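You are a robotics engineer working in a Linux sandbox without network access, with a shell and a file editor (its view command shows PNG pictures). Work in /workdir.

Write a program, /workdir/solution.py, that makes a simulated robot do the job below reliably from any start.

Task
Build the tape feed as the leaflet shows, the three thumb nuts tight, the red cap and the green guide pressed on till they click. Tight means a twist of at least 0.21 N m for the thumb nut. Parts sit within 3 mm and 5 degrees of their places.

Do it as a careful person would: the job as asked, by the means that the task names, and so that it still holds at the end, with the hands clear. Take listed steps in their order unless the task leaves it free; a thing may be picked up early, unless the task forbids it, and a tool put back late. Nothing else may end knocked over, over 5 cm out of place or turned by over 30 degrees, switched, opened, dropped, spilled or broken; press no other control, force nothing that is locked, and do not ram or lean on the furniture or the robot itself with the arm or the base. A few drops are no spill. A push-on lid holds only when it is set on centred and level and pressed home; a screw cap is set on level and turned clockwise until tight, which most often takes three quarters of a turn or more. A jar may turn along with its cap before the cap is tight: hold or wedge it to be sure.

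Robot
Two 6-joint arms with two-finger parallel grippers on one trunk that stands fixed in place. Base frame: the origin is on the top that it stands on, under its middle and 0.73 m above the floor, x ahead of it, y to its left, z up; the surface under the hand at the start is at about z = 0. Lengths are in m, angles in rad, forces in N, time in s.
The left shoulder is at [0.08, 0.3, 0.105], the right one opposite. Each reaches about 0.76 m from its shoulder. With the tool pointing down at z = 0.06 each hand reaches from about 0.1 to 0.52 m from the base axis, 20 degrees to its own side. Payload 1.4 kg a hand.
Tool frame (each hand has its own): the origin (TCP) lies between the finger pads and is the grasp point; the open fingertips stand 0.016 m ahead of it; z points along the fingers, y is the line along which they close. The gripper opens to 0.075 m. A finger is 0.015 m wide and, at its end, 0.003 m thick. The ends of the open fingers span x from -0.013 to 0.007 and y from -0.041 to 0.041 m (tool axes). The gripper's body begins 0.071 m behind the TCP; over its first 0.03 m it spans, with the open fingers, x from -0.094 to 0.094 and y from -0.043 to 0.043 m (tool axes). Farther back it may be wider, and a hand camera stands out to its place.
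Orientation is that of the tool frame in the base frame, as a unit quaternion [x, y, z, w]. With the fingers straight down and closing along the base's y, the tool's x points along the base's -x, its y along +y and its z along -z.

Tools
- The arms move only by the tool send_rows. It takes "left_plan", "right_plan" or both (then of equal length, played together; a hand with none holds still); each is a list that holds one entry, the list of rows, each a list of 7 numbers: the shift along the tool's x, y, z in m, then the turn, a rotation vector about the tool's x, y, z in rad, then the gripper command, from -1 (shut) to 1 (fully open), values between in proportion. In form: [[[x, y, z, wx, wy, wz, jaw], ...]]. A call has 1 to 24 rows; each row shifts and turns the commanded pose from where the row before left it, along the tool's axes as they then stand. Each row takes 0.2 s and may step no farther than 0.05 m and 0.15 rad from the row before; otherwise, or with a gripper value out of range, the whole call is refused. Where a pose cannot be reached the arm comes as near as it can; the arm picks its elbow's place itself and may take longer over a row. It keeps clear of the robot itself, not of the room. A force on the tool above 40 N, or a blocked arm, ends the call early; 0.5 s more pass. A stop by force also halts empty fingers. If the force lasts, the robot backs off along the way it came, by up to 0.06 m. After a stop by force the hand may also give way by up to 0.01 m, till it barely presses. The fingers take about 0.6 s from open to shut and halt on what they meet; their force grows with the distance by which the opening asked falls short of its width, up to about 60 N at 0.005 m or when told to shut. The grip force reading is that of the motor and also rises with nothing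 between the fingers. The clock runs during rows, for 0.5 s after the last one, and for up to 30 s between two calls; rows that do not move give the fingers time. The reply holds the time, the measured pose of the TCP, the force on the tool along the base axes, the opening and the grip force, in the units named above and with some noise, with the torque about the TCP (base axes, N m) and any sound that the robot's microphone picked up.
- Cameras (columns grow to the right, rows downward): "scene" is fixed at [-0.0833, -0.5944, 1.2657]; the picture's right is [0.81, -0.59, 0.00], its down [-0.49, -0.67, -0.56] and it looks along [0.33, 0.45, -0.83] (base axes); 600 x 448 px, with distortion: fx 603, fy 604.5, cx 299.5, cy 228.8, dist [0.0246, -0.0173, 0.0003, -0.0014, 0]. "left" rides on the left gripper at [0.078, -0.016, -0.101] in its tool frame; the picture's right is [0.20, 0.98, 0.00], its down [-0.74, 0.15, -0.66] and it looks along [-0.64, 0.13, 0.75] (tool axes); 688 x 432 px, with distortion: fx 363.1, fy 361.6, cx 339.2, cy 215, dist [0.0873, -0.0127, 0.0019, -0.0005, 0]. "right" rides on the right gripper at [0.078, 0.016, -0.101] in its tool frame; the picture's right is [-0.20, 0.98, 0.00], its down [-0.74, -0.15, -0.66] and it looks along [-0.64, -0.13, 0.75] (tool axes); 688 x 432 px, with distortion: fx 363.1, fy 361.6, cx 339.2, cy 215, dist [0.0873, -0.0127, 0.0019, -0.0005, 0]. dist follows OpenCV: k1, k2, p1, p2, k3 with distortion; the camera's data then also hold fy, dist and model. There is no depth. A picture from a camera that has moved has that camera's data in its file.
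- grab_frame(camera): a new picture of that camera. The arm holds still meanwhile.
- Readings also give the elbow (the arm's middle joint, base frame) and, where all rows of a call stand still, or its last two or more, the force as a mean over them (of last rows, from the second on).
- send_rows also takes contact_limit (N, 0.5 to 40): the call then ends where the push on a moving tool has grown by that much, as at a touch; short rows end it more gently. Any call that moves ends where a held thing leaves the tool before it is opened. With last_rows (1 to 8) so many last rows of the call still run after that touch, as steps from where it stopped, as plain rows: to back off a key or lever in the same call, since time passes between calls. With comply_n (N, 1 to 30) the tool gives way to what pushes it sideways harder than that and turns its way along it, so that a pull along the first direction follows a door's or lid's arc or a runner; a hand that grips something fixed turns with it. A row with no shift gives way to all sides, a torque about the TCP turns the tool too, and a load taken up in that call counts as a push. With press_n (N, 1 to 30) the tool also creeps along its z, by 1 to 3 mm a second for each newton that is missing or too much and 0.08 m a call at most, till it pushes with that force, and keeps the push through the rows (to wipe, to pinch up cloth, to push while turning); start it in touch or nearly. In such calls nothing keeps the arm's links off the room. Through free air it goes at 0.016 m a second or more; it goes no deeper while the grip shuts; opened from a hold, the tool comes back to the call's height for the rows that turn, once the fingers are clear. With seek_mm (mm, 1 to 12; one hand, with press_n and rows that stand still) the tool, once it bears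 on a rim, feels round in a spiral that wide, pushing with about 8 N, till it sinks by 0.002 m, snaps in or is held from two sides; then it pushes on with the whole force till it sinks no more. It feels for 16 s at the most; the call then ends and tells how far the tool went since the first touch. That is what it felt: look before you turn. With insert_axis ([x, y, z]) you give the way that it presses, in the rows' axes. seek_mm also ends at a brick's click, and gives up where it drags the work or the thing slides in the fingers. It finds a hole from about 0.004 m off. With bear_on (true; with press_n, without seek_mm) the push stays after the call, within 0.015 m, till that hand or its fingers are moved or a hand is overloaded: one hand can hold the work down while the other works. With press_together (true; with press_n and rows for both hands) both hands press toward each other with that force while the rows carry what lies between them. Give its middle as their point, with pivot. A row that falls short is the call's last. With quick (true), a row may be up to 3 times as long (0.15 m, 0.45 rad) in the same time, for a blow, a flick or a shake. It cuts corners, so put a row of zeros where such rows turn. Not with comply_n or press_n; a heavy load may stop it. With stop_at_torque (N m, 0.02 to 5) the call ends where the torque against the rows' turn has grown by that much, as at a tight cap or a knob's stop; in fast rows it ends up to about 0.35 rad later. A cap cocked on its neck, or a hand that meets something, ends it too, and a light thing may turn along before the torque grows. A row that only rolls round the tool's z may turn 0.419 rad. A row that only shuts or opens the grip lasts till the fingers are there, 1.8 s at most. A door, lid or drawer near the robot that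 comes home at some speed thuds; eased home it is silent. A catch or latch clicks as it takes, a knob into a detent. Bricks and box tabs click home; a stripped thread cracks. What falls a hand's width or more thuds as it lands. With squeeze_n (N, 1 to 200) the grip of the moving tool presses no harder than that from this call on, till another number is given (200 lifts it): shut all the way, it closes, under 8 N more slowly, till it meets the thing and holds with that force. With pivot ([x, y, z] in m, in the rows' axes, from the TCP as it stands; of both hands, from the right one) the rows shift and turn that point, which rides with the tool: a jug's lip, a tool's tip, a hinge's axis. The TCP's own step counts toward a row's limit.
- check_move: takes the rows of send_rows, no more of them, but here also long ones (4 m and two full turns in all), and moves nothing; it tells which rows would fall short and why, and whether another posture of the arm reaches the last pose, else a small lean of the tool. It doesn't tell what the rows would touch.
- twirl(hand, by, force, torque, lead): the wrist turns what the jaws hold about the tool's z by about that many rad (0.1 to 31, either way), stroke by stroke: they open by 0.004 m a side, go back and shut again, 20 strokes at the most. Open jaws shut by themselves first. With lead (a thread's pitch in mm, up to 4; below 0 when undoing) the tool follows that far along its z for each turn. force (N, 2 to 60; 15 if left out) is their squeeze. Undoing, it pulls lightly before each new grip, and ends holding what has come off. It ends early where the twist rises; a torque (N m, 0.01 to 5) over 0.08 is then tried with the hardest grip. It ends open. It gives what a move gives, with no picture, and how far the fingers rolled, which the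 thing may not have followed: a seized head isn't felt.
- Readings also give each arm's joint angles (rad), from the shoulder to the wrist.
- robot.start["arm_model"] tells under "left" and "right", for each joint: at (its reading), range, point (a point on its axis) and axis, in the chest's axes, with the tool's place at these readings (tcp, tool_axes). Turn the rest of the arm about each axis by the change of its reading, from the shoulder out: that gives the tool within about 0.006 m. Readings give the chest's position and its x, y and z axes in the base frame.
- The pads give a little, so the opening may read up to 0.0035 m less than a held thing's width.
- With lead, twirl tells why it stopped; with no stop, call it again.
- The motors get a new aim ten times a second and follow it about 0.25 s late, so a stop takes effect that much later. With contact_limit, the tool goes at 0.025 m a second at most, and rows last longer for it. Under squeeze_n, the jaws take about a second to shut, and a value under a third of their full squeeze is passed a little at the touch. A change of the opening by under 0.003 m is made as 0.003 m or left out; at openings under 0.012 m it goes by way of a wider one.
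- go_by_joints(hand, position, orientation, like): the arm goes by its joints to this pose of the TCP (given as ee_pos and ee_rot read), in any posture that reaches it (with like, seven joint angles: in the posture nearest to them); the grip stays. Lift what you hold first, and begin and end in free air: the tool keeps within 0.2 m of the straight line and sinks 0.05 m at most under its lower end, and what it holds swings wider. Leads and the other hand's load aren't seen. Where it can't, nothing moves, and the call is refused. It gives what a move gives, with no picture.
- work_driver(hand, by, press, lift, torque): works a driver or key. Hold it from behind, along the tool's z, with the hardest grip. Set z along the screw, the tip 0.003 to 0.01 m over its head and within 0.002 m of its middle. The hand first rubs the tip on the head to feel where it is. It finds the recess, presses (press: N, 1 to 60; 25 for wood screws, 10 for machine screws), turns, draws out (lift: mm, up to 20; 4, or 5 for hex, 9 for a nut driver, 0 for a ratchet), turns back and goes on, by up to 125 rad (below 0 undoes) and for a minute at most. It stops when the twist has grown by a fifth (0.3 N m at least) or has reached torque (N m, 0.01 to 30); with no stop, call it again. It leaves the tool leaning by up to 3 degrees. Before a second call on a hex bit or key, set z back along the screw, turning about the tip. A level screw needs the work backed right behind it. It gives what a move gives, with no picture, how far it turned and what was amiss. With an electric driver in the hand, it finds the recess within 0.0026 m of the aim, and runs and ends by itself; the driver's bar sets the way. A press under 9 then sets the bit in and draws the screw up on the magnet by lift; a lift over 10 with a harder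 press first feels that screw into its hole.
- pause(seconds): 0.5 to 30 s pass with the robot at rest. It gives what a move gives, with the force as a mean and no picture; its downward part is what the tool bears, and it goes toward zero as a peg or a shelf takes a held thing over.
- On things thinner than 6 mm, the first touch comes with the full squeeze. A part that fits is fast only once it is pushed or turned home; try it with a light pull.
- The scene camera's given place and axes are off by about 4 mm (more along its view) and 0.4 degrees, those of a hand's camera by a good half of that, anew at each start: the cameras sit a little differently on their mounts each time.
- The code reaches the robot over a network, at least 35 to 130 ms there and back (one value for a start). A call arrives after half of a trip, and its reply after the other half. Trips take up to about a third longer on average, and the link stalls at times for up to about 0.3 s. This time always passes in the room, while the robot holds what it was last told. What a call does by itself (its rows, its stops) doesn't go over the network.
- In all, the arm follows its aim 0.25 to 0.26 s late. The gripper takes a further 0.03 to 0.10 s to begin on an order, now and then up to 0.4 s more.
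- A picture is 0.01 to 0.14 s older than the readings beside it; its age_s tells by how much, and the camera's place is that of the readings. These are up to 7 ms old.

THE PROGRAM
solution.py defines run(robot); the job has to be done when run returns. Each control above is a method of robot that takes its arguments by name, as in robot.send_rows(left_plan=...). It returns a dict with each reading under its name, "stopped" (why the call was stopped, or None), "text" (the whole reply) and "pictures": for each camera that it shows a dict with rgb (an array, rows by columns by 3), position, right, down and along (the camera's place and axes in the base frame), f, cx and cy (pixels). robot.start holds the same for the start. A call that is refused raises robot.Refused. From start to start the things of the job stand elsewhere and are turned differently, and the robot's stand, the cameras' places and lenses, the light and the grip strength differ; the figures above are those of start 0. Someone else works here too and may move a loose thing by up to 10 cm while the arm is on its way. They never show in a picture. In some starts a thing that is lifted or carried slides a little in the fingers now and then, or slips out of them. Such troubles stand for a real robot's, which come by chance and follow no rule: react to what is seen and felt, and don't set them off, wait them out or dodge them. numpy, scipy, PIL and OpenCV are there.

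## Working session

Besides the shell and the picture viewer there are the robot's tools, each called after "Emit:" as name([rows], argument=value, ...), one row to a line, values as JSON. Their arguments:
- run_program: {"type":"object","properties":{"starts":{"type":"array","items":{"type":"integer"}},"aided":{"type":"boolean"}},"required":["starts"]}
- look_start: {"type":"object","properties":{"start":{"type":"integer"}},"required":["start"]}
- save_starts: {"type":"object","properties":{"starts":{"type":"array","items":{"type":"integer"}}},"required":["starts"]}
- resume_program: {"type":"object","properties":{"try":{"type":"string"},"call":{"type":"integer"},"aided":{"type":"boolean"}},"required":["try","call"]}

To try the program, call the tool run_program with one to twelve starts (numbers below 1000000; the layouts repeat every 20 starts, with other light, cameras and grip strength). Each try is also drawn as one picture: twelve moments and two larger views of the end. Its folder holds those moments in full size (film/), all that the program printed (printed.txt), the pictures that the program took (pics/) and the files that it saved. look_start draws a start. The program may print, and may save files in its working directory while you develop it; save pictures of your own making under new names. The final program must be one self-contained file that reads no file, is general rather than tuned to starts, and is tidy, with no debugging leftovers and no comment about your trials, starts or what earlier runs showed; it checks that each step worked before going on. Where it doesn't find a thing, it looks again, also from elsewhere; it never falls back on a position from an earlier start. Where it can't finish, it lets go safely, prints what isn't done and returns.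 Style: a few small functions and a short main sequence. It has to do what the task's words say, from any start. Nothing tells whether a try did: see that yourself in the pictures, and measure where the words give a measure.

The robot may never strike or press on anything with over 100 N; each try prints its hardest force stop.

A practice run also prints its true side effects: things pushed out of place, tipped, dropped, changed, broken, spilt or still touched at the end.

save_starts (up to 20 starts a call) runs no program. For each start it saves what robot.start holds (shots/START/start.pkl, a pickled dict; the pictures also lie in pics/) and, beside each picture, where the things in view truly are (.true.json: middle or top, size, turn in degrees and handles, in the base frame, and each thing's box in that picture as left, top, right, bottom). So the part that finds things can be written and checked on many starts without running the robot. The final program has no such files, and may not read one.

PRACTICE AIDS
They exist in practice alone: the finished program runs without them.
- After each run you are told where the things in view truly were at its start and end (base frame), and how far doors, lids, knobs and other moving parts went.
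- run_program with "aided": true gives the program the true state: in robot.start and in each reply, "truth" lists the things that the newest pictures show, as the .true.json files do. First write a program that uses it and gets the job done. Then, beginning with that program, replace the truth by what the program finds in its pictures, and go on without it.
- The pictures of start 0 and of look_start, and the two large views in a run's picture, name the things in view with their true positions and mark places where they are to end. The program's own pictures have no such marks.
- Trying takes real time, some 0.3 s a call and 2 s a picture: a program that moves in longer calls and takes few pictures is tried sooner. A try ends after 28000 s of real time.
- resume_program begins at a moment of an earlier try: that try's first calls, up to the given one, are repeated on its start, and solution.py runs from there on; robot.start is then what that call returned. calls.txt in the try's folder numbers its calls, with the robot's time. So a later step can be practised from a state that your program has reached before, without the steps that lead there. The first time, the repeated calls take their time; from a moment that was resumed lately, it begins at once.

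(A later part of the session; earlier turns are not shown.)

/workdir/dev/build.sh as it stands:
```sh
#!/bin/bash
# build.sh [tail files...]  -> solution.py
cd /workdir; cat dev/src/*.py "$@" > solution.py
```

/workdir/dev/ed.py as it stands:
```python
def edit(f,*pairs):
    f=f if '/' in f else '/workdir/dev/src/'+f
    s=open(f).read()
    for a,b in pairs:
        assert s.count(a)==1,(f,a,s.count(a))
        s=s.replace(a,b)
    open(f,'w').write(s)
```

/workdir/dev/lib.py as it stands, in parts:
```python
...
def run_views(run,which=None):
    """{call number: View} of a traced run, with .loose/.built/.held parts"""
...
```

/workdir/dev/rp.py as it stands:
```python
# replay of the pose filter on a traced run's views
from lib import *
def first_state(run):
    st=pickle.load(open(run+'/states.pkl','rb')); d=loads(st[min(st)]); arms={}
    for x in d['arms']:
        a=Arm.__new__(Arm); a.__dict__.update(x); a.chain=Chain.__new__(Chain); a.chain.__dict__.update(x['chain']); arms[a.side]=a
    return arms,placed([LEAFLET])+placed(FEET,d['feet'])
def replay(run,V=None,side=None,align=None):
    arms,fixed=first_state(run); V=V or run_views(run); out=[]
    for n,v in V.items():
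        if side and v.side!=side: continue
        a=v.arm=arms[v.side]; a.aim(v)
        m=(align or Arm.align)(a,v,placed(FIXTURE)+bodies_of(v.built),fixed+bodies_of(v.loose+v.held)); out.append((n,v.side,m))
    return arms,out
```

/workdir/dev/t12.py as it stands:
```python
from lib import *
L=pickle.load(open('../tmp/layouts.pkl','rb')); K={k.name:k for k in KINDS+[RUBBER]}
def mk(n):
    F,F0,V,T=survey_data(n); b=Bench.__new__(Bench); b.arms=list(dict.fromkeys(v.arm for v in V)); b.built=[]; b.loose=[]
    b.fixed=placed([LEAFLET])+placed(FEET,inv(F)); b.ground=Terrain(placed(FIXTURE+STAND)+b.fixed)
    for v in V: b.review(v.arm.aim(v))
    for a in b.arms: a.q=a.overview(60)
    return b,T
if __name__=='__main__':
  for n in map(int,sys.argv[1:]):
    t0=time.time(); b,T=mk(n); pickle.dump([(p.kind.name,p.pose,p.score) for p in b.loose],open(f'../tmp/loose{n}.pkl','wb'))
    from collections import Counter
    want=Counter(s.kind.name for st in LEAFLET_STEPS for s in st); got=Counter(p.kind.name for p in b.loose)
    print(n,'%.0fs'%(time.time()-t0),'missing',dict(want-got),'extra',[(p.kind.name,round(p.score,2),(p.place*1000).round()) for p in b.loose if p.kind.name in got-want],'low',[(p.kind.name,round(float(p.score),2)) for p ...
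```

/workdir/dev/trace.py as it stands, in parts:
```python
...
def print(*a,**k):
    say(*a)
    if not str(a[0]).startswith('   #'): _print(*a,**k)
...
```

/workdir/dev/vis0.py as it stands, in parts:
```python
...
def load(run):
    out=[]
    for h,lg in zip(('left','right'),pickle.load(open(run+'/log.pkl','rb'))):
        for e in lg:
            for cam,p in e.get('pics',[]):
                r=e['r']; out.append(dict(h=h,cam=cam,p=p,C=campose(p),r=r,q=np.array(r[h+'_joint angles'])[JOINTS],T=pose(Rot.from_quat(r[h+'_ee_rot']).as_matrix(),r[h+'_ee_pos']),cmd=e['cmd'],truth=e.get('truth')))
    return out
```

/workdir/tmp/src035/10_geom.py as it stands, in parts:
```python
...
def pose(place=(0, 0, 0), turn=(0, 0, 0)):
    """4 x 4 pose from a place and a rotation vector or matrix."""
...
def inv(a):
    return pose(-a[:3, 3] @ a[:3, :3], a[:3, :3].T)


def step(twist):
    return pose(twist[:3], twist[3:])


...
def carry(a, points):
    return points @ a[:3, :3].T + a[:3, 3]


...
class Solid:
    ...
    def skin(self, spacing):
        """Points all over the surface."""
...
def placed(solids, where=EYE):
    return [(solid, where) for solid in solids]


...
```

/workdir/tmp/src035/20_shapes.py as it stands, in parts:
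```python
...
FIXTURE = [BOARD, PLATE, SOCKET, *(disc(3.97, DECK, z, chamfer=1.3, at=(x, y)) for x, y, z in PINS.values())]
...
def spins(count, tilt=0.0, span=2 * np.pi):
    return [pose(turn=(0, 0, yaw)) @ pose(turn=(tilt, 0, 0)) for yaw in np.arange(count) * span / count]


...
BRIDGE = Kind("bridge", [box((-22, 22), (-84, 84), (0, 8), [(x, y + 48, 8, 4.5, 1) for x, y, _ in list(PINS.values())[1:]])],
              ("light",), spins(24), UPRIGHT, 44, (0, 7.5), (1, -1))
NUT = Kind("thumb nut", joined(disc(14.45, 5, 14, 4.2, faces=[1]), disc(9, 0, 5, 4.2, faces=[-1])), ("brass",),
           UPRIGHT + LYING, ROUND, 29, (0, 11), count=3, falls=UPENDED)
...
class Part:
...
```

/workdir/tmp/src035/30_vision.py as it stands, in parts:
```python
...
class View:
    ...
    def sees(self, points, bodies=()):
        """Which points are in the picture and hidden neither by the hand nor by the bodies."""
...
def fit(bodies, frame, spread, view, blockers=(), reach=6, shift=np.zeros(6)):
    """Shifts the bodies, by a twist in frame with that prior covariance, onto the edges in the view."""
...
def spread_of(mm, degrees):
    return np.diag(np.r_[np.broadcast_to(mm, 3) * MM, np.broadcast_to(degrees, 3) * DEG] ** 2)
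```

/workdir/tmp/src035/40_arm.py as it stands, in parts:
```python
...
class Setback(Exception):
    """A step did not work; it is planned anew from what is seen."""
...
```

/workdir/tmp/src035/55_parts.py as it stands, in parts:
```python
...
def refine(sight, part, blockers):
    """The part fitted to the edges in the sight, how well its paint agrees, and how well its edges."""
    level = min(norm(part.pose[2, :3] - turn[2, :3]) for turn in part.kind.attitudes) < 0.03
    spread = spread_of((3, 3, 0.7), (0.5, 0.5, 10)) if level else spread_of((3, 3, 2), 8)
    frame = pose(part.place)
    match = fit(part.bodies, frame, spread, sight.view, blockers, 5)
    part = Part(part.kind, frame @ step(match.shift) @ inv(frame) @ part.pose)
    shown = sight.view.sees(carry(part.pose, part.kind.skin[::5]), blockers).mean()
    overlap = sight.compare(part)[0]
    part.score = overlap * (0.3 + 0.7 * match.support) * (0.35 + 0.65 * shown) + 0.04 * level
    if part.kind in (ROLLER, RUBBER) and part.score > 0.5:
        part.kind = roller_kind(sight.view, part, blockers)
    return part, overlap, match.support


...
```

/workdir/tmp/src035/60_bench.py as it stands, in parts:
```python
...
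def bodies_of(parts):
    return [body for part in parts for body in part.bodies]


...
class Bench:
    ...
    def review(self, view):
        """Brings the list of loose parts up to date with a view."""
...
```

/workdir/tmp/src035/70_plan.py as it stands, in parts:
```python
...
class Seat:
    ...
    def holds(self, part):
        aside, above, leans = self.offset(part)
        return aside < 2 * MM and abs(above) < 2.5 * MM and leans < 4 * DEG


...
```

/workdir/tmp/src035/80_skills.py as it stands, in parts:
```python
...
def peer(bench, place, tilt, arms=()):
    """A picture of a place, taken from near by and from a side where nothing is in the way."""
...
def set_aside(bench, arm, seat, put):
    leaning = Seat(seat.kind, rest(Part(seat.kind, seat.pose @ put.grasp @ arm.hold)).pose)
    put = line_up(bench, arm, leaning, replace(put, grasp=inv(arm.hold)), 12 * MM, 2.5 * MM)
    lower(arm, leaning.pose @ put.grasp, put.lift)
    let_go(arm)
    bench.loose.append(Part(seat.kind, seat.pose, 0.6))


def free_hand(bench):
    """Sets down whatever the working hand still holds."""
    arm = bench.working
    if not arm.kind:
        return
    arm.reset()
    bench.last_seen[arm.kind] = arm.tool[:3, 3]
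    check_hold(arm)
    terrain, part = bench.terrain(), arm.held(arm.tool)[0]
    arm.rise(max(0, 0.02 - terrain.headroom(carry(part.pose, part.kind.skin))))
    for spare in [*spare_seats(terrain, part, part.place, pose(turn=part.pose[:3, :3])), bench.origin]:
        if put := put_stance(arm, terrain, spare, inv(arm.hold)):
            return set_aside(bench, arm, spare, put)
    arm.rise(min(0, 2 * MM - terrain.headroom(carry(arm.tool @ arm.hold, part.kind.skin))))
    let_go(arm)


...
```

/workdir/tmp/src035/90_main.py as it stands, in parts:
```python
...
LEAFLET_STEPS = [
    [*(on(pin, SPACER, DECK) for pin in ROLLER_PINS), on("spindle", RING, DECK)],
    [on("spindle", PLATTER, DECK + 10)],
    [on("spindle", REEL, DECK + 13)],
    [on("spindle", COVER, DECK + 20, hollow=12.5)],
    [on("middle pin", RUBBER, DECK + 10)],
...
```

View /workdir/tmp/a.png

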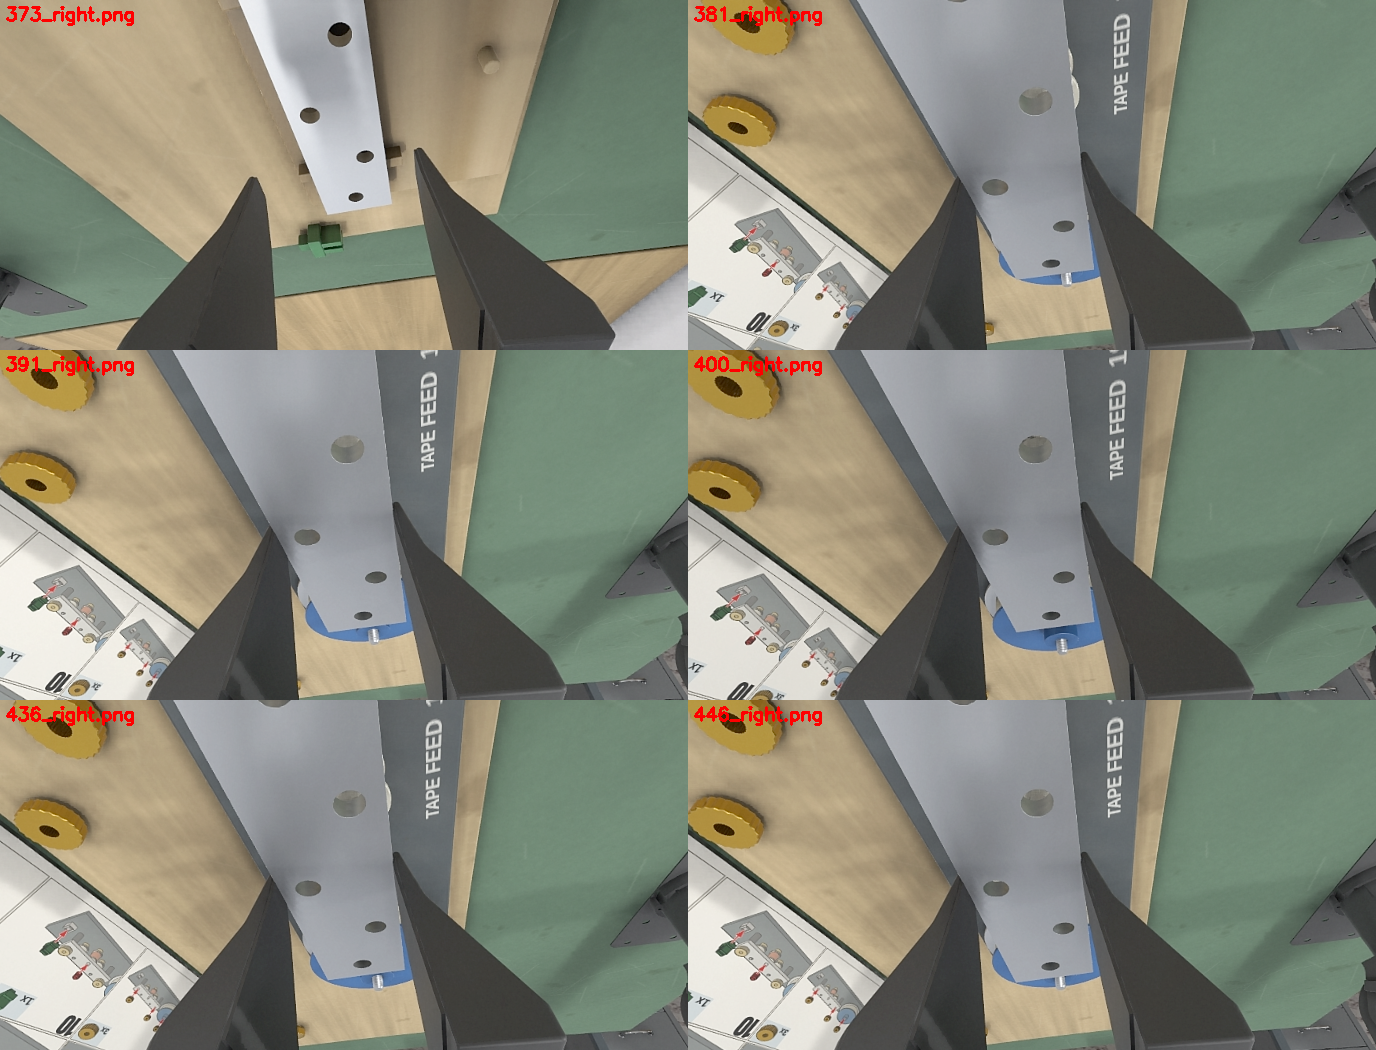

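```bash
cd /workdir; cat > tmp/tail_bridge.py <<'E'
WALL=2000
LEAFLET_STEPS_ALL=LEAFLET_STEPS; _fill=fill
def fill(b,seats): return seats[0].kind is not NUT and _fill(b,seats)
E
dev/build.sh dev/dbg.py dev/trace.py tmp/tail_bridge.py; python3 dev/smoke.py 034_start200 50 2>&1 | head -3; for f in runs/03[2-4]*/log.txt; do echo "== $f"; sed -n '/ bridge cost/,/thumb nut cost/p' $f | grep -E "bridge cost|in hand|SPIRAL|lower to [1-9]" | sed -E 's/.*wall[0-9]+ bridge cost [0-9.]+//; s/ F \[.*//; s/in hand.*sup/sup/' | cut -c1-130; done 2>&1 | head -230
```

```text
Setback: the spacer does not lie as expected.
smoke ok
  #30 PEER [-11. -48.   0.] 20
== runs/032_start160/log.txt
 right at [118. -82.] yaw 29 lean 23 lift 0.0 op 60 sl 0.35 | at [  0. -48.] yaw 90 lean 23 lift 0.0 op 51 sl 0.49  
 right at [  85. -315.] yaw 90 lean 22 lift 0.0 op 60 sl 0.56 | at [  0. -48.] yaw 90 lean 23 lift 0.0 op 51 sl 0.49  
     sup 0.82 est-true [0.6 0.2 0.8] tilt 1/1
  #343 lower to 11.0 [ 0.6 -0.8 -3.7]
     sup 0.82 est-true [ 0.3 -0.9  1.1] tilt 1/1
== runs/032_start161/log.txt
 right at [  90. -316.] yaw 90 lean 22 lift 0.0 op 60 sl 0.51 | at [  0. -48.] yaw 90 lean 23 lift 0.0 op 51 sl 0.44  
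     sup 0.87 est-true [-0.2 -0.8  1.5] tilt 1/1
  #336 lower to 11.0 [ 0.1 -0.7 -1.2]
     sup 0.86 est-true [ 0.1 -1.   0.7] tilt 1/0
== runs/032_start164/log.txt
 right at [  86. -315.] yaw 90 lean 22 lift 0.0 op 60 sl 0.44 | at [  0. -48.] yaw 90 lean 23 lift 0.0 op 51 sl 0.34  
     sup 0.89 est-true [0.6 1.3 1.5] tilt 2/2
  #315 lower to 11.0 [-0.1 -0.4 -2.7]
     sup 0.80 est-true [ 0.3 -0.6  1.3] tilt 1/1
== runs/032_start172/log.txt
 right at [  84. -315.] yaw 90 lean 8 lift 0.0 op 60 sl 0.52 | at [  0. -48.] yaw 90 lean 8 lift 0.0 op 51 sl 0.30  
 right at [  80. -315.] yaw 91 lean 8 lift 0.0 op 60 sl 0.53 | at [  0. -48.] yaw 90 lean 8 lift 0.0 op 51 sl 0.30  
     sup 0.86 est-true [-0.1 -1.2  1.2] tilt 1/1
  #316 lower to 11.0 [ 0.4 -1.1 -1.3]
     sup 0.86 est-true [ 0.6 -1.1  0.9] tilt 0/0
== runs/032_start173/log.txt
 right at [  86. -315.] yaw 90 lean 15 lift 0.0 op 60 sl 0.49 | at [  0. -48.] yaw 90 lean 15 lift 0.0 op 51 sl 0.40  
     sup 0.86 est-true [-0.3 -0.4  0.8] tilt 1/1
  #309 lower to 11.0 [ 0.4 -1.1 -2.9]
     sup 0.85 est-true [0.1 0.1 1. ] tilt 1/1
== runs/032_start175/log.txt
 right at [  85. -315.] yaw 90 lean 15 lift 0.0 op 60 sl 0.51 | at [  0. -48.] yaw 90 lean 15 lift 0.0 op 51 sl 0.26  
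     sup 0.86 est-true [ 0.5 -1.1  0.8] tilt 1/1
  #312 lower to 11.0 [-0.1  0.2  0.2]
     sup 0.85 est-true [-0.3 -0.5  0.9] tilt 1/1
== runs/032_start176/log.txt
 right at [  85. -316.] yaw 90 lean 7 lift 0.0 op 60 sl 0.46 | at [  0. -48.] yaw 90 lean 8 lift 0.0 op 51 sl 0.32  
     sup 0.84 est-true [-0.  -1.2  0.7] tilt 1/1
  #313 lower to 11.0 [1.  1.  6.5]
  #314 SPIRAL False [1.9 1.3 0.1]
     sup 0.83 est-true [ 0.4 -1.2  0.5] tilt 1/1
  #322 lower to 11.0 [-0.3 -0.5 -1.5]
     sup 0.85 est-true [ 0.4 -1.7  1.5] tilt 1/0
== runs/032_start179/log.txt
 right at [  83. -322.] yaw 90 lean 23 lift 0.0 op 60 sl 0.44 | at [  0. -48.] yaw 90 lean 23 lift 0.0 op 51 sl 0.38  
     sup 0.70 est-true [ 0.3 -0.3  1.3] tilt 1/1
     sup 0.86 est-true [ 0.6 -0.8  1.5] tilt 2/2
  #322 lower to 11.0 [-0.3 -1.4 -3.4]
     sup 0.84 est-true [ 0.6 -0.6  1.5] tilt 0/0
== runs/033_start182/log.txt
 right at [  85. -315.] yaw 90 lean 15 lift 0.0 op 60 sl 0.49 | at [  0. -48.] yaw 90 lean 15 lift 0.0 op 51 sl 0.39  
     sup 0.84 est-true [ 0.7 -1.1  0.8] tilt 1/0
  #319 lower to 11.0 [-0.4 -0.5 -2.9]
     sup 0.80 est-true [-0.2 -0.5  0.7] tilt 1/0
== runs/033_start183/log.txt
 right at [  86. -316.] yaw 90 lean 23 lift 0.0 op 60 sl 0.67 | at [  0. -48.] yaw 90 lean 23 lift 0.0 op 51 sl 0.46  
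     sup 0.90 est-true [-0.3  0.3  1.1] tilt 1/1
  #326 lower to 11.0 [ 0.1 -1.4 -4.4]
     sup 0.83 est-true [ 0.3 -1.4  1.6] tilt 0/0
== runs/033_start185/log.txt
 right at [  85. -316.] yaw 90 lean 7 lift 0.0 op 60 sl 0.53 | at [  0. -48.] yaw 90 lean 8 lift 0.0 op 51 sl 0.30  
     sup 0.86 est-true [ 0.4 -1.   0.4] tilt 1/1
  #366 lower to 11.0 [-0.5 -0.3 -1.5]
     sup 0.88 est-true [-0.4 -0.5  0.7] tilt 0/1
== runs/033_start186/log.txt
 right at [  86. -317.] yaw 90 lean 22 lift 0.0 op 60 sl 0.54 | at [  0. -48.] yaw 90 lean 23 lift 0.0 op 51 sl 0.46  
     sup 0.88 est-true [-0.2 -0.2  0.9] tilt 1/1
  #331 lower to 11.0 [-0.  -0.7 -3.8]
     sup 0.85 est-true [-0.1 -0.8  0.7] tilt 0/1
== runs/033_start187/log.txt
 right at [  86. -315.] yaw 91 lean 23 lift 0.0 op 60 sl 0.49 | at [  0. -48.] yaw 90 lean 23 lift 0.0 op 51 sl 0.39  
     sup 0.84 est-true [ 0.3 -0.3  0.9] tilt 1/1
  #308 lower to 11.0 [ 0.7 -1.4 -4.3]
     sup 0.80 est-true [-0.3 -1.3  1.1] tilt 0/0
== runs/033_start188/log.txt
 right at [  85. -316.] yaw 90 lean 8 lift 0.0 op 60 sl 0.52 | at [  0. -48.] yaw 90 lean 8 lift 0.0 op 51 sl 0.29  
     sup 0.86 est-true [ 0.2 -1.2  0.7] tilt 1/1
  #324 lower to 11.0 [0.6 0.  0.1]
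     sup 0.84 est-true [ 0.4 -1.2  0.7] tilt 0/1
== runs/033_start189/log.txt
 right at [  85. -315.] yaw 90 lean 15 lift 0.0 op 60 sl 0.44 | at [  0. -48.] yaw 90 lean 15 lift 0.0 op 51 sl 0.35  
     sup 0.86 est-true [ 0.6 -0.7  1.2] tilt 1/1
  #298 lower to 11.0 [ 0.6 -1.  -2. ]
     sup 0.80 est-true [ 0.1 -1.   1. ] tilt 0/0
== runs/033_start190/log.txt
 right at [  85. -315.] yaw 90 lean 15 lift 0.0 op 60 sl 0.53 | at [  0. -48.] yaw 90 lean 15 lift 0.0 op 51 sl 0.29  
     sup 0.88 est-true [ 0.1 -0.3  1. ] tilt 1/1
  #312 lower to 11.0 [ 0.4 -1.1 -8.1]
     sup 0.83 est-true [ 0.3 -0.6  1.2] tilt 0/0
== runs/033_start191/log.txt
 right at [  86. -316.] yaw 90 lean 22 lift 0.0 op 60 sl 0.52 | at [  0. -48.] yaw 90 lean 23 lift 0.0 op 51 sl 0.44  
     sup 0.83 est-true [-0.  -0.7  0.8] tilt 1/1
  #317 lower to 11.0 [-0.1 -1.5 -3.2]
     sup 0.78 est-true [-0.1 -1.4  0.6] tilt 0/0
== runs/033_start194/log.txt
 left at [  84. -316.] yaw -90 lean 22 lift 0.0 op 60 sl 0.35 | at [  0. -48.] yaw -90 lean 23 lift 0.0 op 51 sl 0.58  
     sup 0.92 est-true [0.6 0.7 1. ] tilt 2/2
  #302 lower to 11.0 [-0.7  0.4 -0.9]
     sup 0.87 est-true [ 0.3 -0.8  1.1] tilt 0/0
== runs/033_start197/log.txt
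 right at [  86. -280.] yaw -90 lean 15 lift 0.0 op 60 sl 0.14 | at [  0. -48.] yaw 90 lean 15 lift 0.0 op 51 sl 0.38  
 right at [  85. -320.] yaw 90 lean 16 lift 0.0 op 60 sl 0.47 | at [  0. -48.] yaw 90 lean 15 lift 0.0 op 51 sl 0.38  
     sup 0.87 est-true [0.1 0.3 1. ] tilt 1/1
  #322 lower to 11.0 [-0.3 -0.7 -4.7]
     sup 0.83 est-true [-0.2 -0.2  1.4] tilt 1/1
== runs/033_start198/log.txt
 right at [  85. -315.] yaw 90 lean 30 lift 0.0 op 60 sl 0.67 | at [  0. -48.] yaw 90 lean 30 lift 0.2 op 51 sl 0.52  
     sup 0.84 est-true [-0.2 -1.2  0.9] tilt 1/1
  #313 lower to 11.0 [-0.9 -1.  -3.6]
     sup 0.77 est-true [-0.6 -0.6  1.8] tilt 0/0
== runs/034_start200/log.txt
 right at [  84. -315.] yaw 89 lean 22 lift 0.0 op 60 sl 0.53 | at [  0. -48.] yaw 90 lean 23 lift 0.0 op 51 sl 0.48  
     sup 0.84 est-true [-0.1 -0.1  0.6] tilt 1/0
  #333 lower to 11.0 [-0.5 -0.6 -6. ]
     sup 0.78 est-true [0.4 0.1 0.9] tilt 1/1
== runs/034_start201/log.txt
 right at [  85. -316.] yaw 90 lean 23 lift 0.0 op 60 sl 0.52 | at [  0. -48.] yaw 90 lean 23 lift 0.0 op 51 sl 0.44  
     sup 0.82 est-true [-0.5 -0.2  0.6] tilt 1/1
  #314 lower to 11.0 [-1.  -1.2 -4. ]
     sup 0.81 est-true [ 0.3 -1.3  1.4] tilt 1/1
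== runs/034_start202/log.txt
 right at [  84. -316.] yaw 90 lean 15 lift 0.0 op 60 sl 0.49 | at [  0. -48.] yaw 90 lean 15 lift 0.0 op 51 sl 0.39  
     sup 0.78 est-true [-0.3 -0.6  0.9] tilt 1/1
  #343 lower to 11.0 [-0.6 -0.  -3.8]
     sup 0.81 est-true [-0.3 -0.5  0.7] tilt 1/1
== runs/034_start203/log.txt
 right at [  86. -316.] yaw 90 lean 22 lift 0.0 op 60 sl 0.66 | at [  0. -48.] yaw 90 lean 23 lift 0.0 op 51 sl 0.47  
     sup 0.83 est-true [0.1 0.1 0.7] tilt 1/1
  #303 lower to 11.0 [-0.1 -0.1 -4.5]
     sup 0.79 est-true [ 0.2 -0.5  0.5] tilt 1/1
== runs/034_start204/log.txt
 right at [  85. -316.] yaw 90 lean 23 lift 0.0 op 60 sl 0.44 | at [  0. -48.] yaw 90 lean 23 lift 0.0 op 51 sl 0.34  
     sup 0.87 est-true [0.1 0.4 1. ] tilt 1/1
  #310 lower to 11.0 [ 0.5 -0.8 -2.5]
     sup 0.82 est-true [ 0.4 -0.1  0.5] tilt 1/0
== runs/034_start205/log.txt
 right at [  85. -316.] yaw 90 lean 7 lift 0.0 op 60 sl 0.53 | at [  0. -48.] yaw 90 lean 8 lift 0.0 op 51 sl 0.30  
     sup 0.85 est-true [-0.2 -0.7  1.1] tilt 1/1
  #370 lower to 11.0 [-0.5 -0.3 -3.2]
     sup 0.87 est-true [-0.3 -0.7  0.6] tilt 1/1
== runs/034_start206/log.txt
 right at [  85. -316.] yaw 90 lean 23 lift 0.0 op 60 sl 0.54 | at [  0. -48.] yaw 90 lean 23 lift 0.0 op 51 sl 0.46  
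     sup 0.88 est-true [-0.3  0.   0.9] tilt 1/1
  #290 lower to 11.0 [-0.1 -0.4 -2.4]
     sup 0.82 est-true [-0.2 -0.3  1.6] tilt 1/1
== runs/034_start207/log.txt
 right at [  84. -317.] yaw 90 lean 22 lift 0.0 op 60 sl 0.48 | at [  0. -48.] yaw 90 lean 23 lift 0.0 op 51 sl 0.39  
     sup 0.84 est-true [-0.1  0.6  1. ] tilt 1/1
  #316 lower to 11.0 [ 0.1 -0.7 -3.7]
     sup 0.81 est-true [ 0.3 -0.5  1.3] tilt 1/1
== runs/034_start209/log.txt
 right at [  86. -315.] yaw 90 lean 15 lift 0.0 op 60 sl 0.44 | at [  0. -48.] yaw 90 lean 15 lift 0.0 op 51 sl 0.35  
     sup 0.87 est-true [-0.4 -0.3  0.9] tilt 1/1
  #303 lower to 11.0 [-0.  -0.6 -1.1]
     sup 0.85 est-true [ 0.  -0.9  1.1] tilt 0/0
== runs/034_start210/log.txt
 right at [  86. -316.] yaw 90 lean 15 lift 0.0 op 60 sl 0.54 | at [  0. -48.] yaw 90 lean 15 lift 0.0 op 51 sl 0.29  
     sup 0.86 est-true [ 0.3 -0.7  0.7] tilt 1/1
  #322 lower to 11.0 [-0.6 -1.3 -6.1]
     sup 0.84 est-true [ 0.2 -0.8  0.7] tilt 1/1
== runs/034_start211/log.txt
 right at [  86. -316.] yaw 90 lean 23 lift 0.0 op 60 sl 0.52 | at [  0. -48.] yaw 90 lean 23 lift 0.0 op 51 sl 0.45  
     sup 0.83 est-true [ 0.1 -0.5  1.1] tilt 1/1
  #342 lower to 11.0 [-0.4 -0.8 -3.4]
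     sup 0.80 est-true [ 0.1 -0.6  0.6] tilt 0/0
== runs/034_start214/log.txt
 left at [  85. -315.] yaw -91 lean 23 lift 0.0 op 60 sl 0.35 | at [  0. -48.] yaw -90 lean 23 lift 0.0 op 51 sl 0.57  
     sup 0.87 est-true [0.2 0.5 0.6] tilt 2/2
  #292 lower to 11.0 [-1.2  0.6  0.3]
     sup 0.86 est-true [ 0.5 -0.3  0.5] tilt 0/0
```

```bash
cd /workdir/dev; export OMP_NUM_THREADS=1 OPENBLAS_NUM_THREADS=1; cat > t62.py <<'E'
# bridge orientation: support of both ways round in every view that shows it loose
from rp import *
for r in sys.argv[1:]:
    run=glob.glob('/workdir/runs/'+r+'*')[0]; arms,fixed=first_state(run)
    ns=[d['n'] for d in map(loads,pickle.load(open(run+'/views.pkl','rb'))) if any(k is BRIDGE for k,_ in d['loose'])]
    V=run_views(run,ns); out=[]
    for n,v in V.items():
        p=next(p for p in v.loose if p.kind is BRIDGE); others=fixed+placed(FIXTURE[2:])+bodies_of(v.built+[o for o in v.loose if o is not p])
        shown=v.sees(carry(p.pose,p.kind.skin[::5]),others).mean()
        if shown<.4: continue
        P=p.pose if p.pose[0,0]>0 else p.pose@spins(2)[1]
        s=[fit(Part(BRIDGE,P@t).bodies,pose(p.place),spread_of((3,3,.7),(.5,.5,10)),v,others,5).support for t in spins(2)]
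        out.append('%s%d:%.2f%+.2f'%('' if p.pose[0,0]>0 else 'X',n,s[0],s[0]-s[1]))
    print(r[-3:],*out,flush=True)
E
ls ../runs | grep -E "^03[2-4]" | xargs -P2 -n 16 python3 t62.py
```

```text
191 41:0.93+0.11 72:0.87+0.13 75:1.00+0.09 78:0.91+0.11 123:0.97+0.14 224:0.98+0.09 265:0.87+0.09 287:0.98+0.14 306:0.90+0.16
160 41:0.90+0.11 181:0.89+0.12 203:0.94+0.16 219:0.96+0.11 243:0.92+0.17 250:0.97+0.12 253:0.93+0.12 306:0.56+0.03 326:0.95+0.11 332:0.96+0.22
194 41:0.91+0.11 145:0.91+0.17 183:1.00+0.21 203:0.95+0.09 210:0.93+0.12 213:0.92+0.13 217:0.91+0.13 247:0.67+0.00 267:0.78+0.06 270:0.95+0.14 278:0.92+0.14 281:0.90+0.11 285:0.89+0.12 289:1.00+0.26
161 41:0.94+0.11 71:0.83+0.08 191:0.99+0.14 209:0.98+0.09 212:0.97+0.07 235:0.95+0.10 287:0.94+0.13 290:0.94+0.11 296:0.97+0.07 299:0.72+0.06 322:0.15+0.03 325:0.95+0.23
197 41:0.97+0.15 202:1.00+0.17 222:0.96+0.12 242:0.95+0.16 284:1.00+0.16 X304:0.57-0.15 308:0.94+0.19 311:0.94+0.19
164 41:0.94+0.11 84:0.93+0.15 204:0.95+0.11 211:0.96+0.11 215:0.96+0.10 219:0.93+0.11 229:0.98+0.12 232:0.91+0.08 235:0.90+0.06 257:0.96+0.09 304:0.96+0.22 311:0.19-0.00 316:0.24-0.02 320:0.21+0.00
198 41:0.96+0.11 88:0.95+0.16 154:0.97+0.14 159:0.97+0.08 189:0.98+0.14 196:0.85+0.16 199:0.96+0.13 207:0.94+0.17 215:0.86+0.15 218:0.90+0.16 222:0.94+0.18 258:1.00+0.14 281:0.83+0.16 302:0.99+0.25
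172 63:1.00+0.15 187:0.94+0.15 190:0.97+0.21 193:0.93+0.14 212:0.89+0.06 232:0.96+0.13 290:0.94+0.20 305:0.91+0.15
200 194:0.88+0.10 218:0.98+0.17 279:0.61+0.01 321:0.94+0.21
173 41:0.95+0.15 198:0.97+0.11 218:0.95+0.18 258:0.93+0.17 278:0.97+0.05 298:0.98+0.23
201 41:0.94+0.16 55:0.96+0.08 196:0.98+0.11 215:0.99+0.10 218:0.96+0.06 241:0.93+0.09 303:0.98+0.24
175 X41:0.64-0.01 X84:0.46-0.02 187:0.92+0.16 208:0.90+0.09 215:0.84+0.17 219:0.92+0.16 223:0.93+0.18 254:0.88+0.08 279:0.78+0.04 298:0.96+0.11 301:0.89+0.16
202 41:0.92+0.12 234:0.92+0.05 254:0.94+0.10 275:0.83+0.15 278:0.94+0.07 281:0.93+0.09 284:0.94+0.08 287:0.96+0.10 306:0.91+0.08 309:0.92+0.12 312:0.92+0.10 332:0.92+0.18
176 211:0.94+0.14 259:0.91+0.07 279:0.95+0.17 282:0.96+0.08 301:0.93+0.19
203 41:0.95+0.17 62:0.95+0.13 203:0.91+0.09 211:0.99+0.13 214:0.97+0.13 218:0.97+0.14 226:0.93+0.10 250:0.78+0.14 272:0.86+0.16 292:0.98+0.24
179 41:0.96+0.13 188:0.90+0.08 259:0.95+0.08 267:0.96+0.14 270:0.97+0.12 274:0.97+0.15 282:0.67+0.03 285:0.54+0.00 288:0.10+0.02 308:0.64+0.04
204 41:0.95+0.11 80:0.99+0.10 87:0.95+0.07 196:0.98+0.11 204:0.97+0.13 208:0.96+0.14 212:0.96+0.15 222:0.97+0.12 225:0.92+0.07 228:0.88+0.06 250:0.95+0.05 280:1.00+0.27 299:0.93+0.19
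182 51:0.91+0.10 126:0.94+0.11 130:0.96+0.13 134:0.93+0.15 151:0.96+0.13 226:0.86+0.04 268:0.87+0.14 288:0.96+0.09 308:0.96+0.21
183 41:0.97+0.13 47:0.96+0.15 209:0.99+0.11 228:0.94+0.09 249:0.93+0.10 272:0.89+0.15 296:0.80+0.17 315:0.99+0.26 322:0.24+0.00 327:0.31+0.01 331:0.26+0.02
205 181:0.92+0.05 202:0.95+0.13 210:0.97+0.12 213:0.95+0.14 217:0.93+0.13 221:0.98+0.12 222:0.98+0.12 228:0.97+0.13 240:0.94+0.21 291:0.98+0.23 318:0.97+0.09 359:0.97+0.22
206 41:0.96+0.14 52:0.94+0.12 57:0.94+0.09 181:0.90+0.10 207:0.97+0.07 261:0.93+0.18 279:0.98+0.24 286:0.19+0.00 291:0.27-0.05 295:0.21+0.00
185 179:0.93+0.05 187:0.91+0.14 191:0.94+0.14 195:0.95+0.15 199:0.93+0.16 238:0.94+0.20 289:0.80+0.22 314:0.93+0.10 355:0.94+0.18
207 41:0.92+0.11 51:0.87+0.10 112:1.00+0.13 197:0.98+0.11 219:0.98+0.17 241:0.92+0.13 285:0.96+0.16 305:0.94+0.20 X312:0.28+0.02 X317:0.56+0.03 X321:0.09-0.05 X328:0.00+0.00
186 41:0.89+0.14 51:0.87+0.11 55:0.95+0.09 133:0.71-0.06 216:0.93+0.10 235:0.98+0.17 238:0.91+0.05 277:0.99+0.21 296:0.96+0.11 299:0.97+0.10 319:0.95+0.22 327:0.24+0.01 332:0.28+0.00 336:0.21-0.00
209 71:0.91+0.16 74:0.89+0.14 85:1.00+0.16 157:0.94+0.19 194:0.94+0.10 215:0.97+0.19 253:0.95+0.09 292:0.96+0.22
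187 41:0.94+0.11 51:0.87+0.10 56:0.95+0.09 214:0.98+0.08 230:0.98+0.10 254:0.98+0.14 278:0.96+0.06 297:0.93+0.19 304:0.36+0.03 309:0.39-0.00 313:0.23-0.01
210 41:0.92+0.11 51:0.90+0.11 55:0.96+0.08 122:0.94+0.11 127:0.95+0.13 131:0.95+0.08 199:0.98+0.11 244:0.97+0.17 267:0.98+0.10 287:0.98+0.10 294:0.94+0.11 299:0.96+0.08 311:0.92+0.19
188 192:0.96+0.20 246:0.94+0.09 313:0.94+0.19
189 41:0.96+0.14 54:0.97+0.05 188:0.99+0.19 208:0.95+0.08 287:0.99+0.25
211 41:0.89+0.10 50:1.00+0.18 111:0.95+0.14 208:0.96+0.16 221:0.96+0.13 224:0.92+0.08 227:0.92+0.06 248:0.99+0.15 251:0.98+0.14 258:0.98+0.13 261:0.93+0.14 265:0.93+0.11 291:0.91+0.20 311:0.95+0.12 331:0.92+0.18
190 41:0.94+0.11 51:0.95+0.12 55:0.94+0.18 70:0.86+0.13 81:1.00+0.10 234:0.98+0.18 258:0.95+0.09 278:0.94+0.09 285:0.97+0.13 288:0.97+0.13 292:0.98+0.10 300:0.99+0.25
214 41:0.90+0.11 142:0.88+0.17 175:0.89+0.11 183:0.90+0.13 195:0.92+0.09 203:0.92+0.12 206:0.92+0.13 210:0.90+0.13 261:0.91+0.13 268:0.82+0.13 271:0.88+0.11 275:0.88+0.12 279:0.97+0.22
```

```bash
cd /workdir/dev; export OMP_NUM_THREADS=1 OPENBLAS_NUM_THREADS=1; PYTHONPATH=. python3 - <<'E'
from ed import edit
edit('55_parts.py',
("""    match = fit(part.bodies, frame, spread, sight.view, blockers, 5)
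    part = Part(part.kind, frame @ step(match.shift) @ inv(frame) @ part.pose)
""","""    ways = [part.pose @ turn for turn in spins(2 if part.kind is BRIDGE else 1)]    # only holes tell the bridge's ends apart
    match, way = max(((fit(Part(part.kind, way).bodies, frame, spread, sight.view, blockers, 5), way) for way in ways),
                     key=lambda pair: pair[0].support)
    part = Part(part.kind, frame @ step(match.shift) @ inv(frame) @ way)
"""))
edit('80_skills.py',
("""    bench.loose.append(Part(seat.kind, seat.pose, 0.6))
""","""    bench.loose.append(Part(seat.kind, seat.pose, 0.6))
    bench.last_seen[seat.kind] = seat.pose[:3, 3]
"""),
("""    \"\"\"Sets down whatever the working hand still holds.\"\"\"
""","""    \"\"\"Sets down whatever the working hand still holds and, as it may have been mistaken, makes it out afresh.\"\"\"
"""),
("""            return set_aside(bench, arm, spare, put)
""","""            set_aside(bench, arm, spare, put)
            return bench.review(peer(bench, bench.loose.pop().place, 20))
"""))
E
time (seq 0 19 | xargs -P2 -n10 python3 t12.py)
```

```text
Traceback (most recent call last):
  File "/workdir/dev/t12.py", line 11, in <module>
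    t0=time.time(); b,T=mk(n); pickle.dump([(p.kind.name,p.pose,p.score) for p in b.loose],open(f'../tmp/loose{n}.pkl','wb'))
                        ~~^^^
  File "/workdir/dev/t12.py", line 4, in mk
    F,F0,V,T=survey_data(n); b=Bench.__new__(Bench); b.arms=list(dict.fromkeys(v.arm for v in V)); b.built=[]; b.loose=[]
             ~~~~~~~~~~~^^^
  File "/workdir/dev/lib.py", line 61, in survey_data
    F,F0,V,T=pickle.load(open(f'/workdir/tmp/survey{n}.pkl','rb'))
                         ~~~~^^^^^^^^^^^^^^^^^^^^^^^^^^^^^^^^^^^^
FileNotFoundError: [Errno 2] No such file or directory: '/workdir/tmp/survey0.pkl'
Traceback (most recent call last):
  File "/workdir/dev/t12.py", line 11, in <module>
    t0=time.time(); b,T=mk(n); pickle.dump([(p.kind.name,p.pose,p.score) for p in b.loose],open(f'../tmp/loose{n}.pkl','wb'))
                        ~~^^^
  File "/workdir/dev/t12.py", line 4, in mk
    F,F0,V,T=survey_data(n); b=Bench.__new__(Bench); b.arms=list(dict.fromkeys(v.arm for v in V)); b.built=[]; b.loose=[]
             ~~~~~~~~~~~^^^
  File "/workdir/dev/lib.py", line 61, in survey_data
    F,F0,V,T=pickle.load(open(f'/workdir/tmp/survey{n}.pkl','rb'))
                         ~~~~^^^^^^^^^^^^^^^^^^^^^^^^^^^^^^^^^^^^
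FileNotFoundError: [Errno 2] No such file or directory: '/workdir/tmp/survey10.pkl'

real	0m1.097s
user	0m1.896s
sys	0m0.186s
```

```bash
cd /workdir/dev; export OMP_NUM_THREADS=1 OPENBLAS_NUM_THREADS=1; time (seq 20 39 | xargs -P2 -n10 python3 t12.py); python3 - <<'E'
import pickle,numpy as np
for n in range(20,40): print(n,[(round(float(P[0,0]),2),round(float(s),2)) for k,P,s in pickle.load(open(f'../tmp/loose{n}.pkl','rb')) if k=='bridge'],end='; ')
E
```

```text
20 9s missing {} extra [] low []
30 10s missing {} extra [] low []
21 10s missing {} extra [] low []
31 9s missing {} extra [] low []
32 9s missing {} extra [] low []
22 9s missing {} extra [] low []
23 8s missing {'thumb nut': 1} extra [] low [('reel', 0.52)]
33 12s missing {} extra [] low []
24 10s missing {} extra [] low []
34 9s missing {'rubber roller': 1} extra [('guide roller', np.float64(0.95), array([ -17., -320.,   22.])), ('guide roller', np.float64(0.92), array([  -0., -240.,   22.])), ('guide roller', np.float64(0.88), array([  72., -464.,   22.]))] low []
25 10s missing {} extra [] low []
35 9s missing {} extra [] low []
26 9s missing {} extra [] low []
36 8s missing {} extra [] low [('reel', 0.59)]
27 9s missing {} extra [] low []
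37 9s missing {} extra [] low []
38 8s missing {} extra [] low []
28 10s missing {} extra [] low []
39 8s missing {} extra [] low []
29 10s missing {} extra [] low []
20 [(1.0, 0.71)]; 21 [(1.0, 0.75)]; 22 [(1.0, 0.81)]; 23 [(1.0, 0.71)]; 24 [(1.0, 0.69)]; 25 [(1.0, 0.73)]; 26 [(1.0, 0.7)]; 27 [(1.0, 0.71)]; 28 [(1.0, 0.85)]; 29 [(1.0, 0.85)]; 30 [(1.0, 0.75)]; 31 [(1.0, 0.69)]; 32 [(1.0, 0.76)]; 33 [(1.0, 0.89)]; 34 [(1.0, 0.79)]; 35 [(1.0, 0.76)]; 36 [(1.0, 0.68)]; 37 [(1.0, 0.82)]; 38 [(1.0, 0.78)]; 39 [(1.0, 0.72)]; 
real	1m35.086s
user	3m3.878s
sys	0m1.319s
```

```bash
cd /workdir; cat > tmp/tail_fail.py <<'E'
WALL=3300
_failed=set(); _enter=enter
def enter(arm,seat,*a):
    if seat.kind not in _failed:
        _failed.add(seat.kind); raise Setback('test failure of the '+seat.kind.name)
    return _enter(arm,seat,*a)
E
dev/build.sh dev/dbg.py dev/trace.py tmp/tail_fail.py; python3 dev/smoke.py 034_start200 50 2>&1 | head -3
```

```text
Setback: the spacer does not lie as expected.
smoke ok
  #30 PEER [-11. -48.   0.] 20
```

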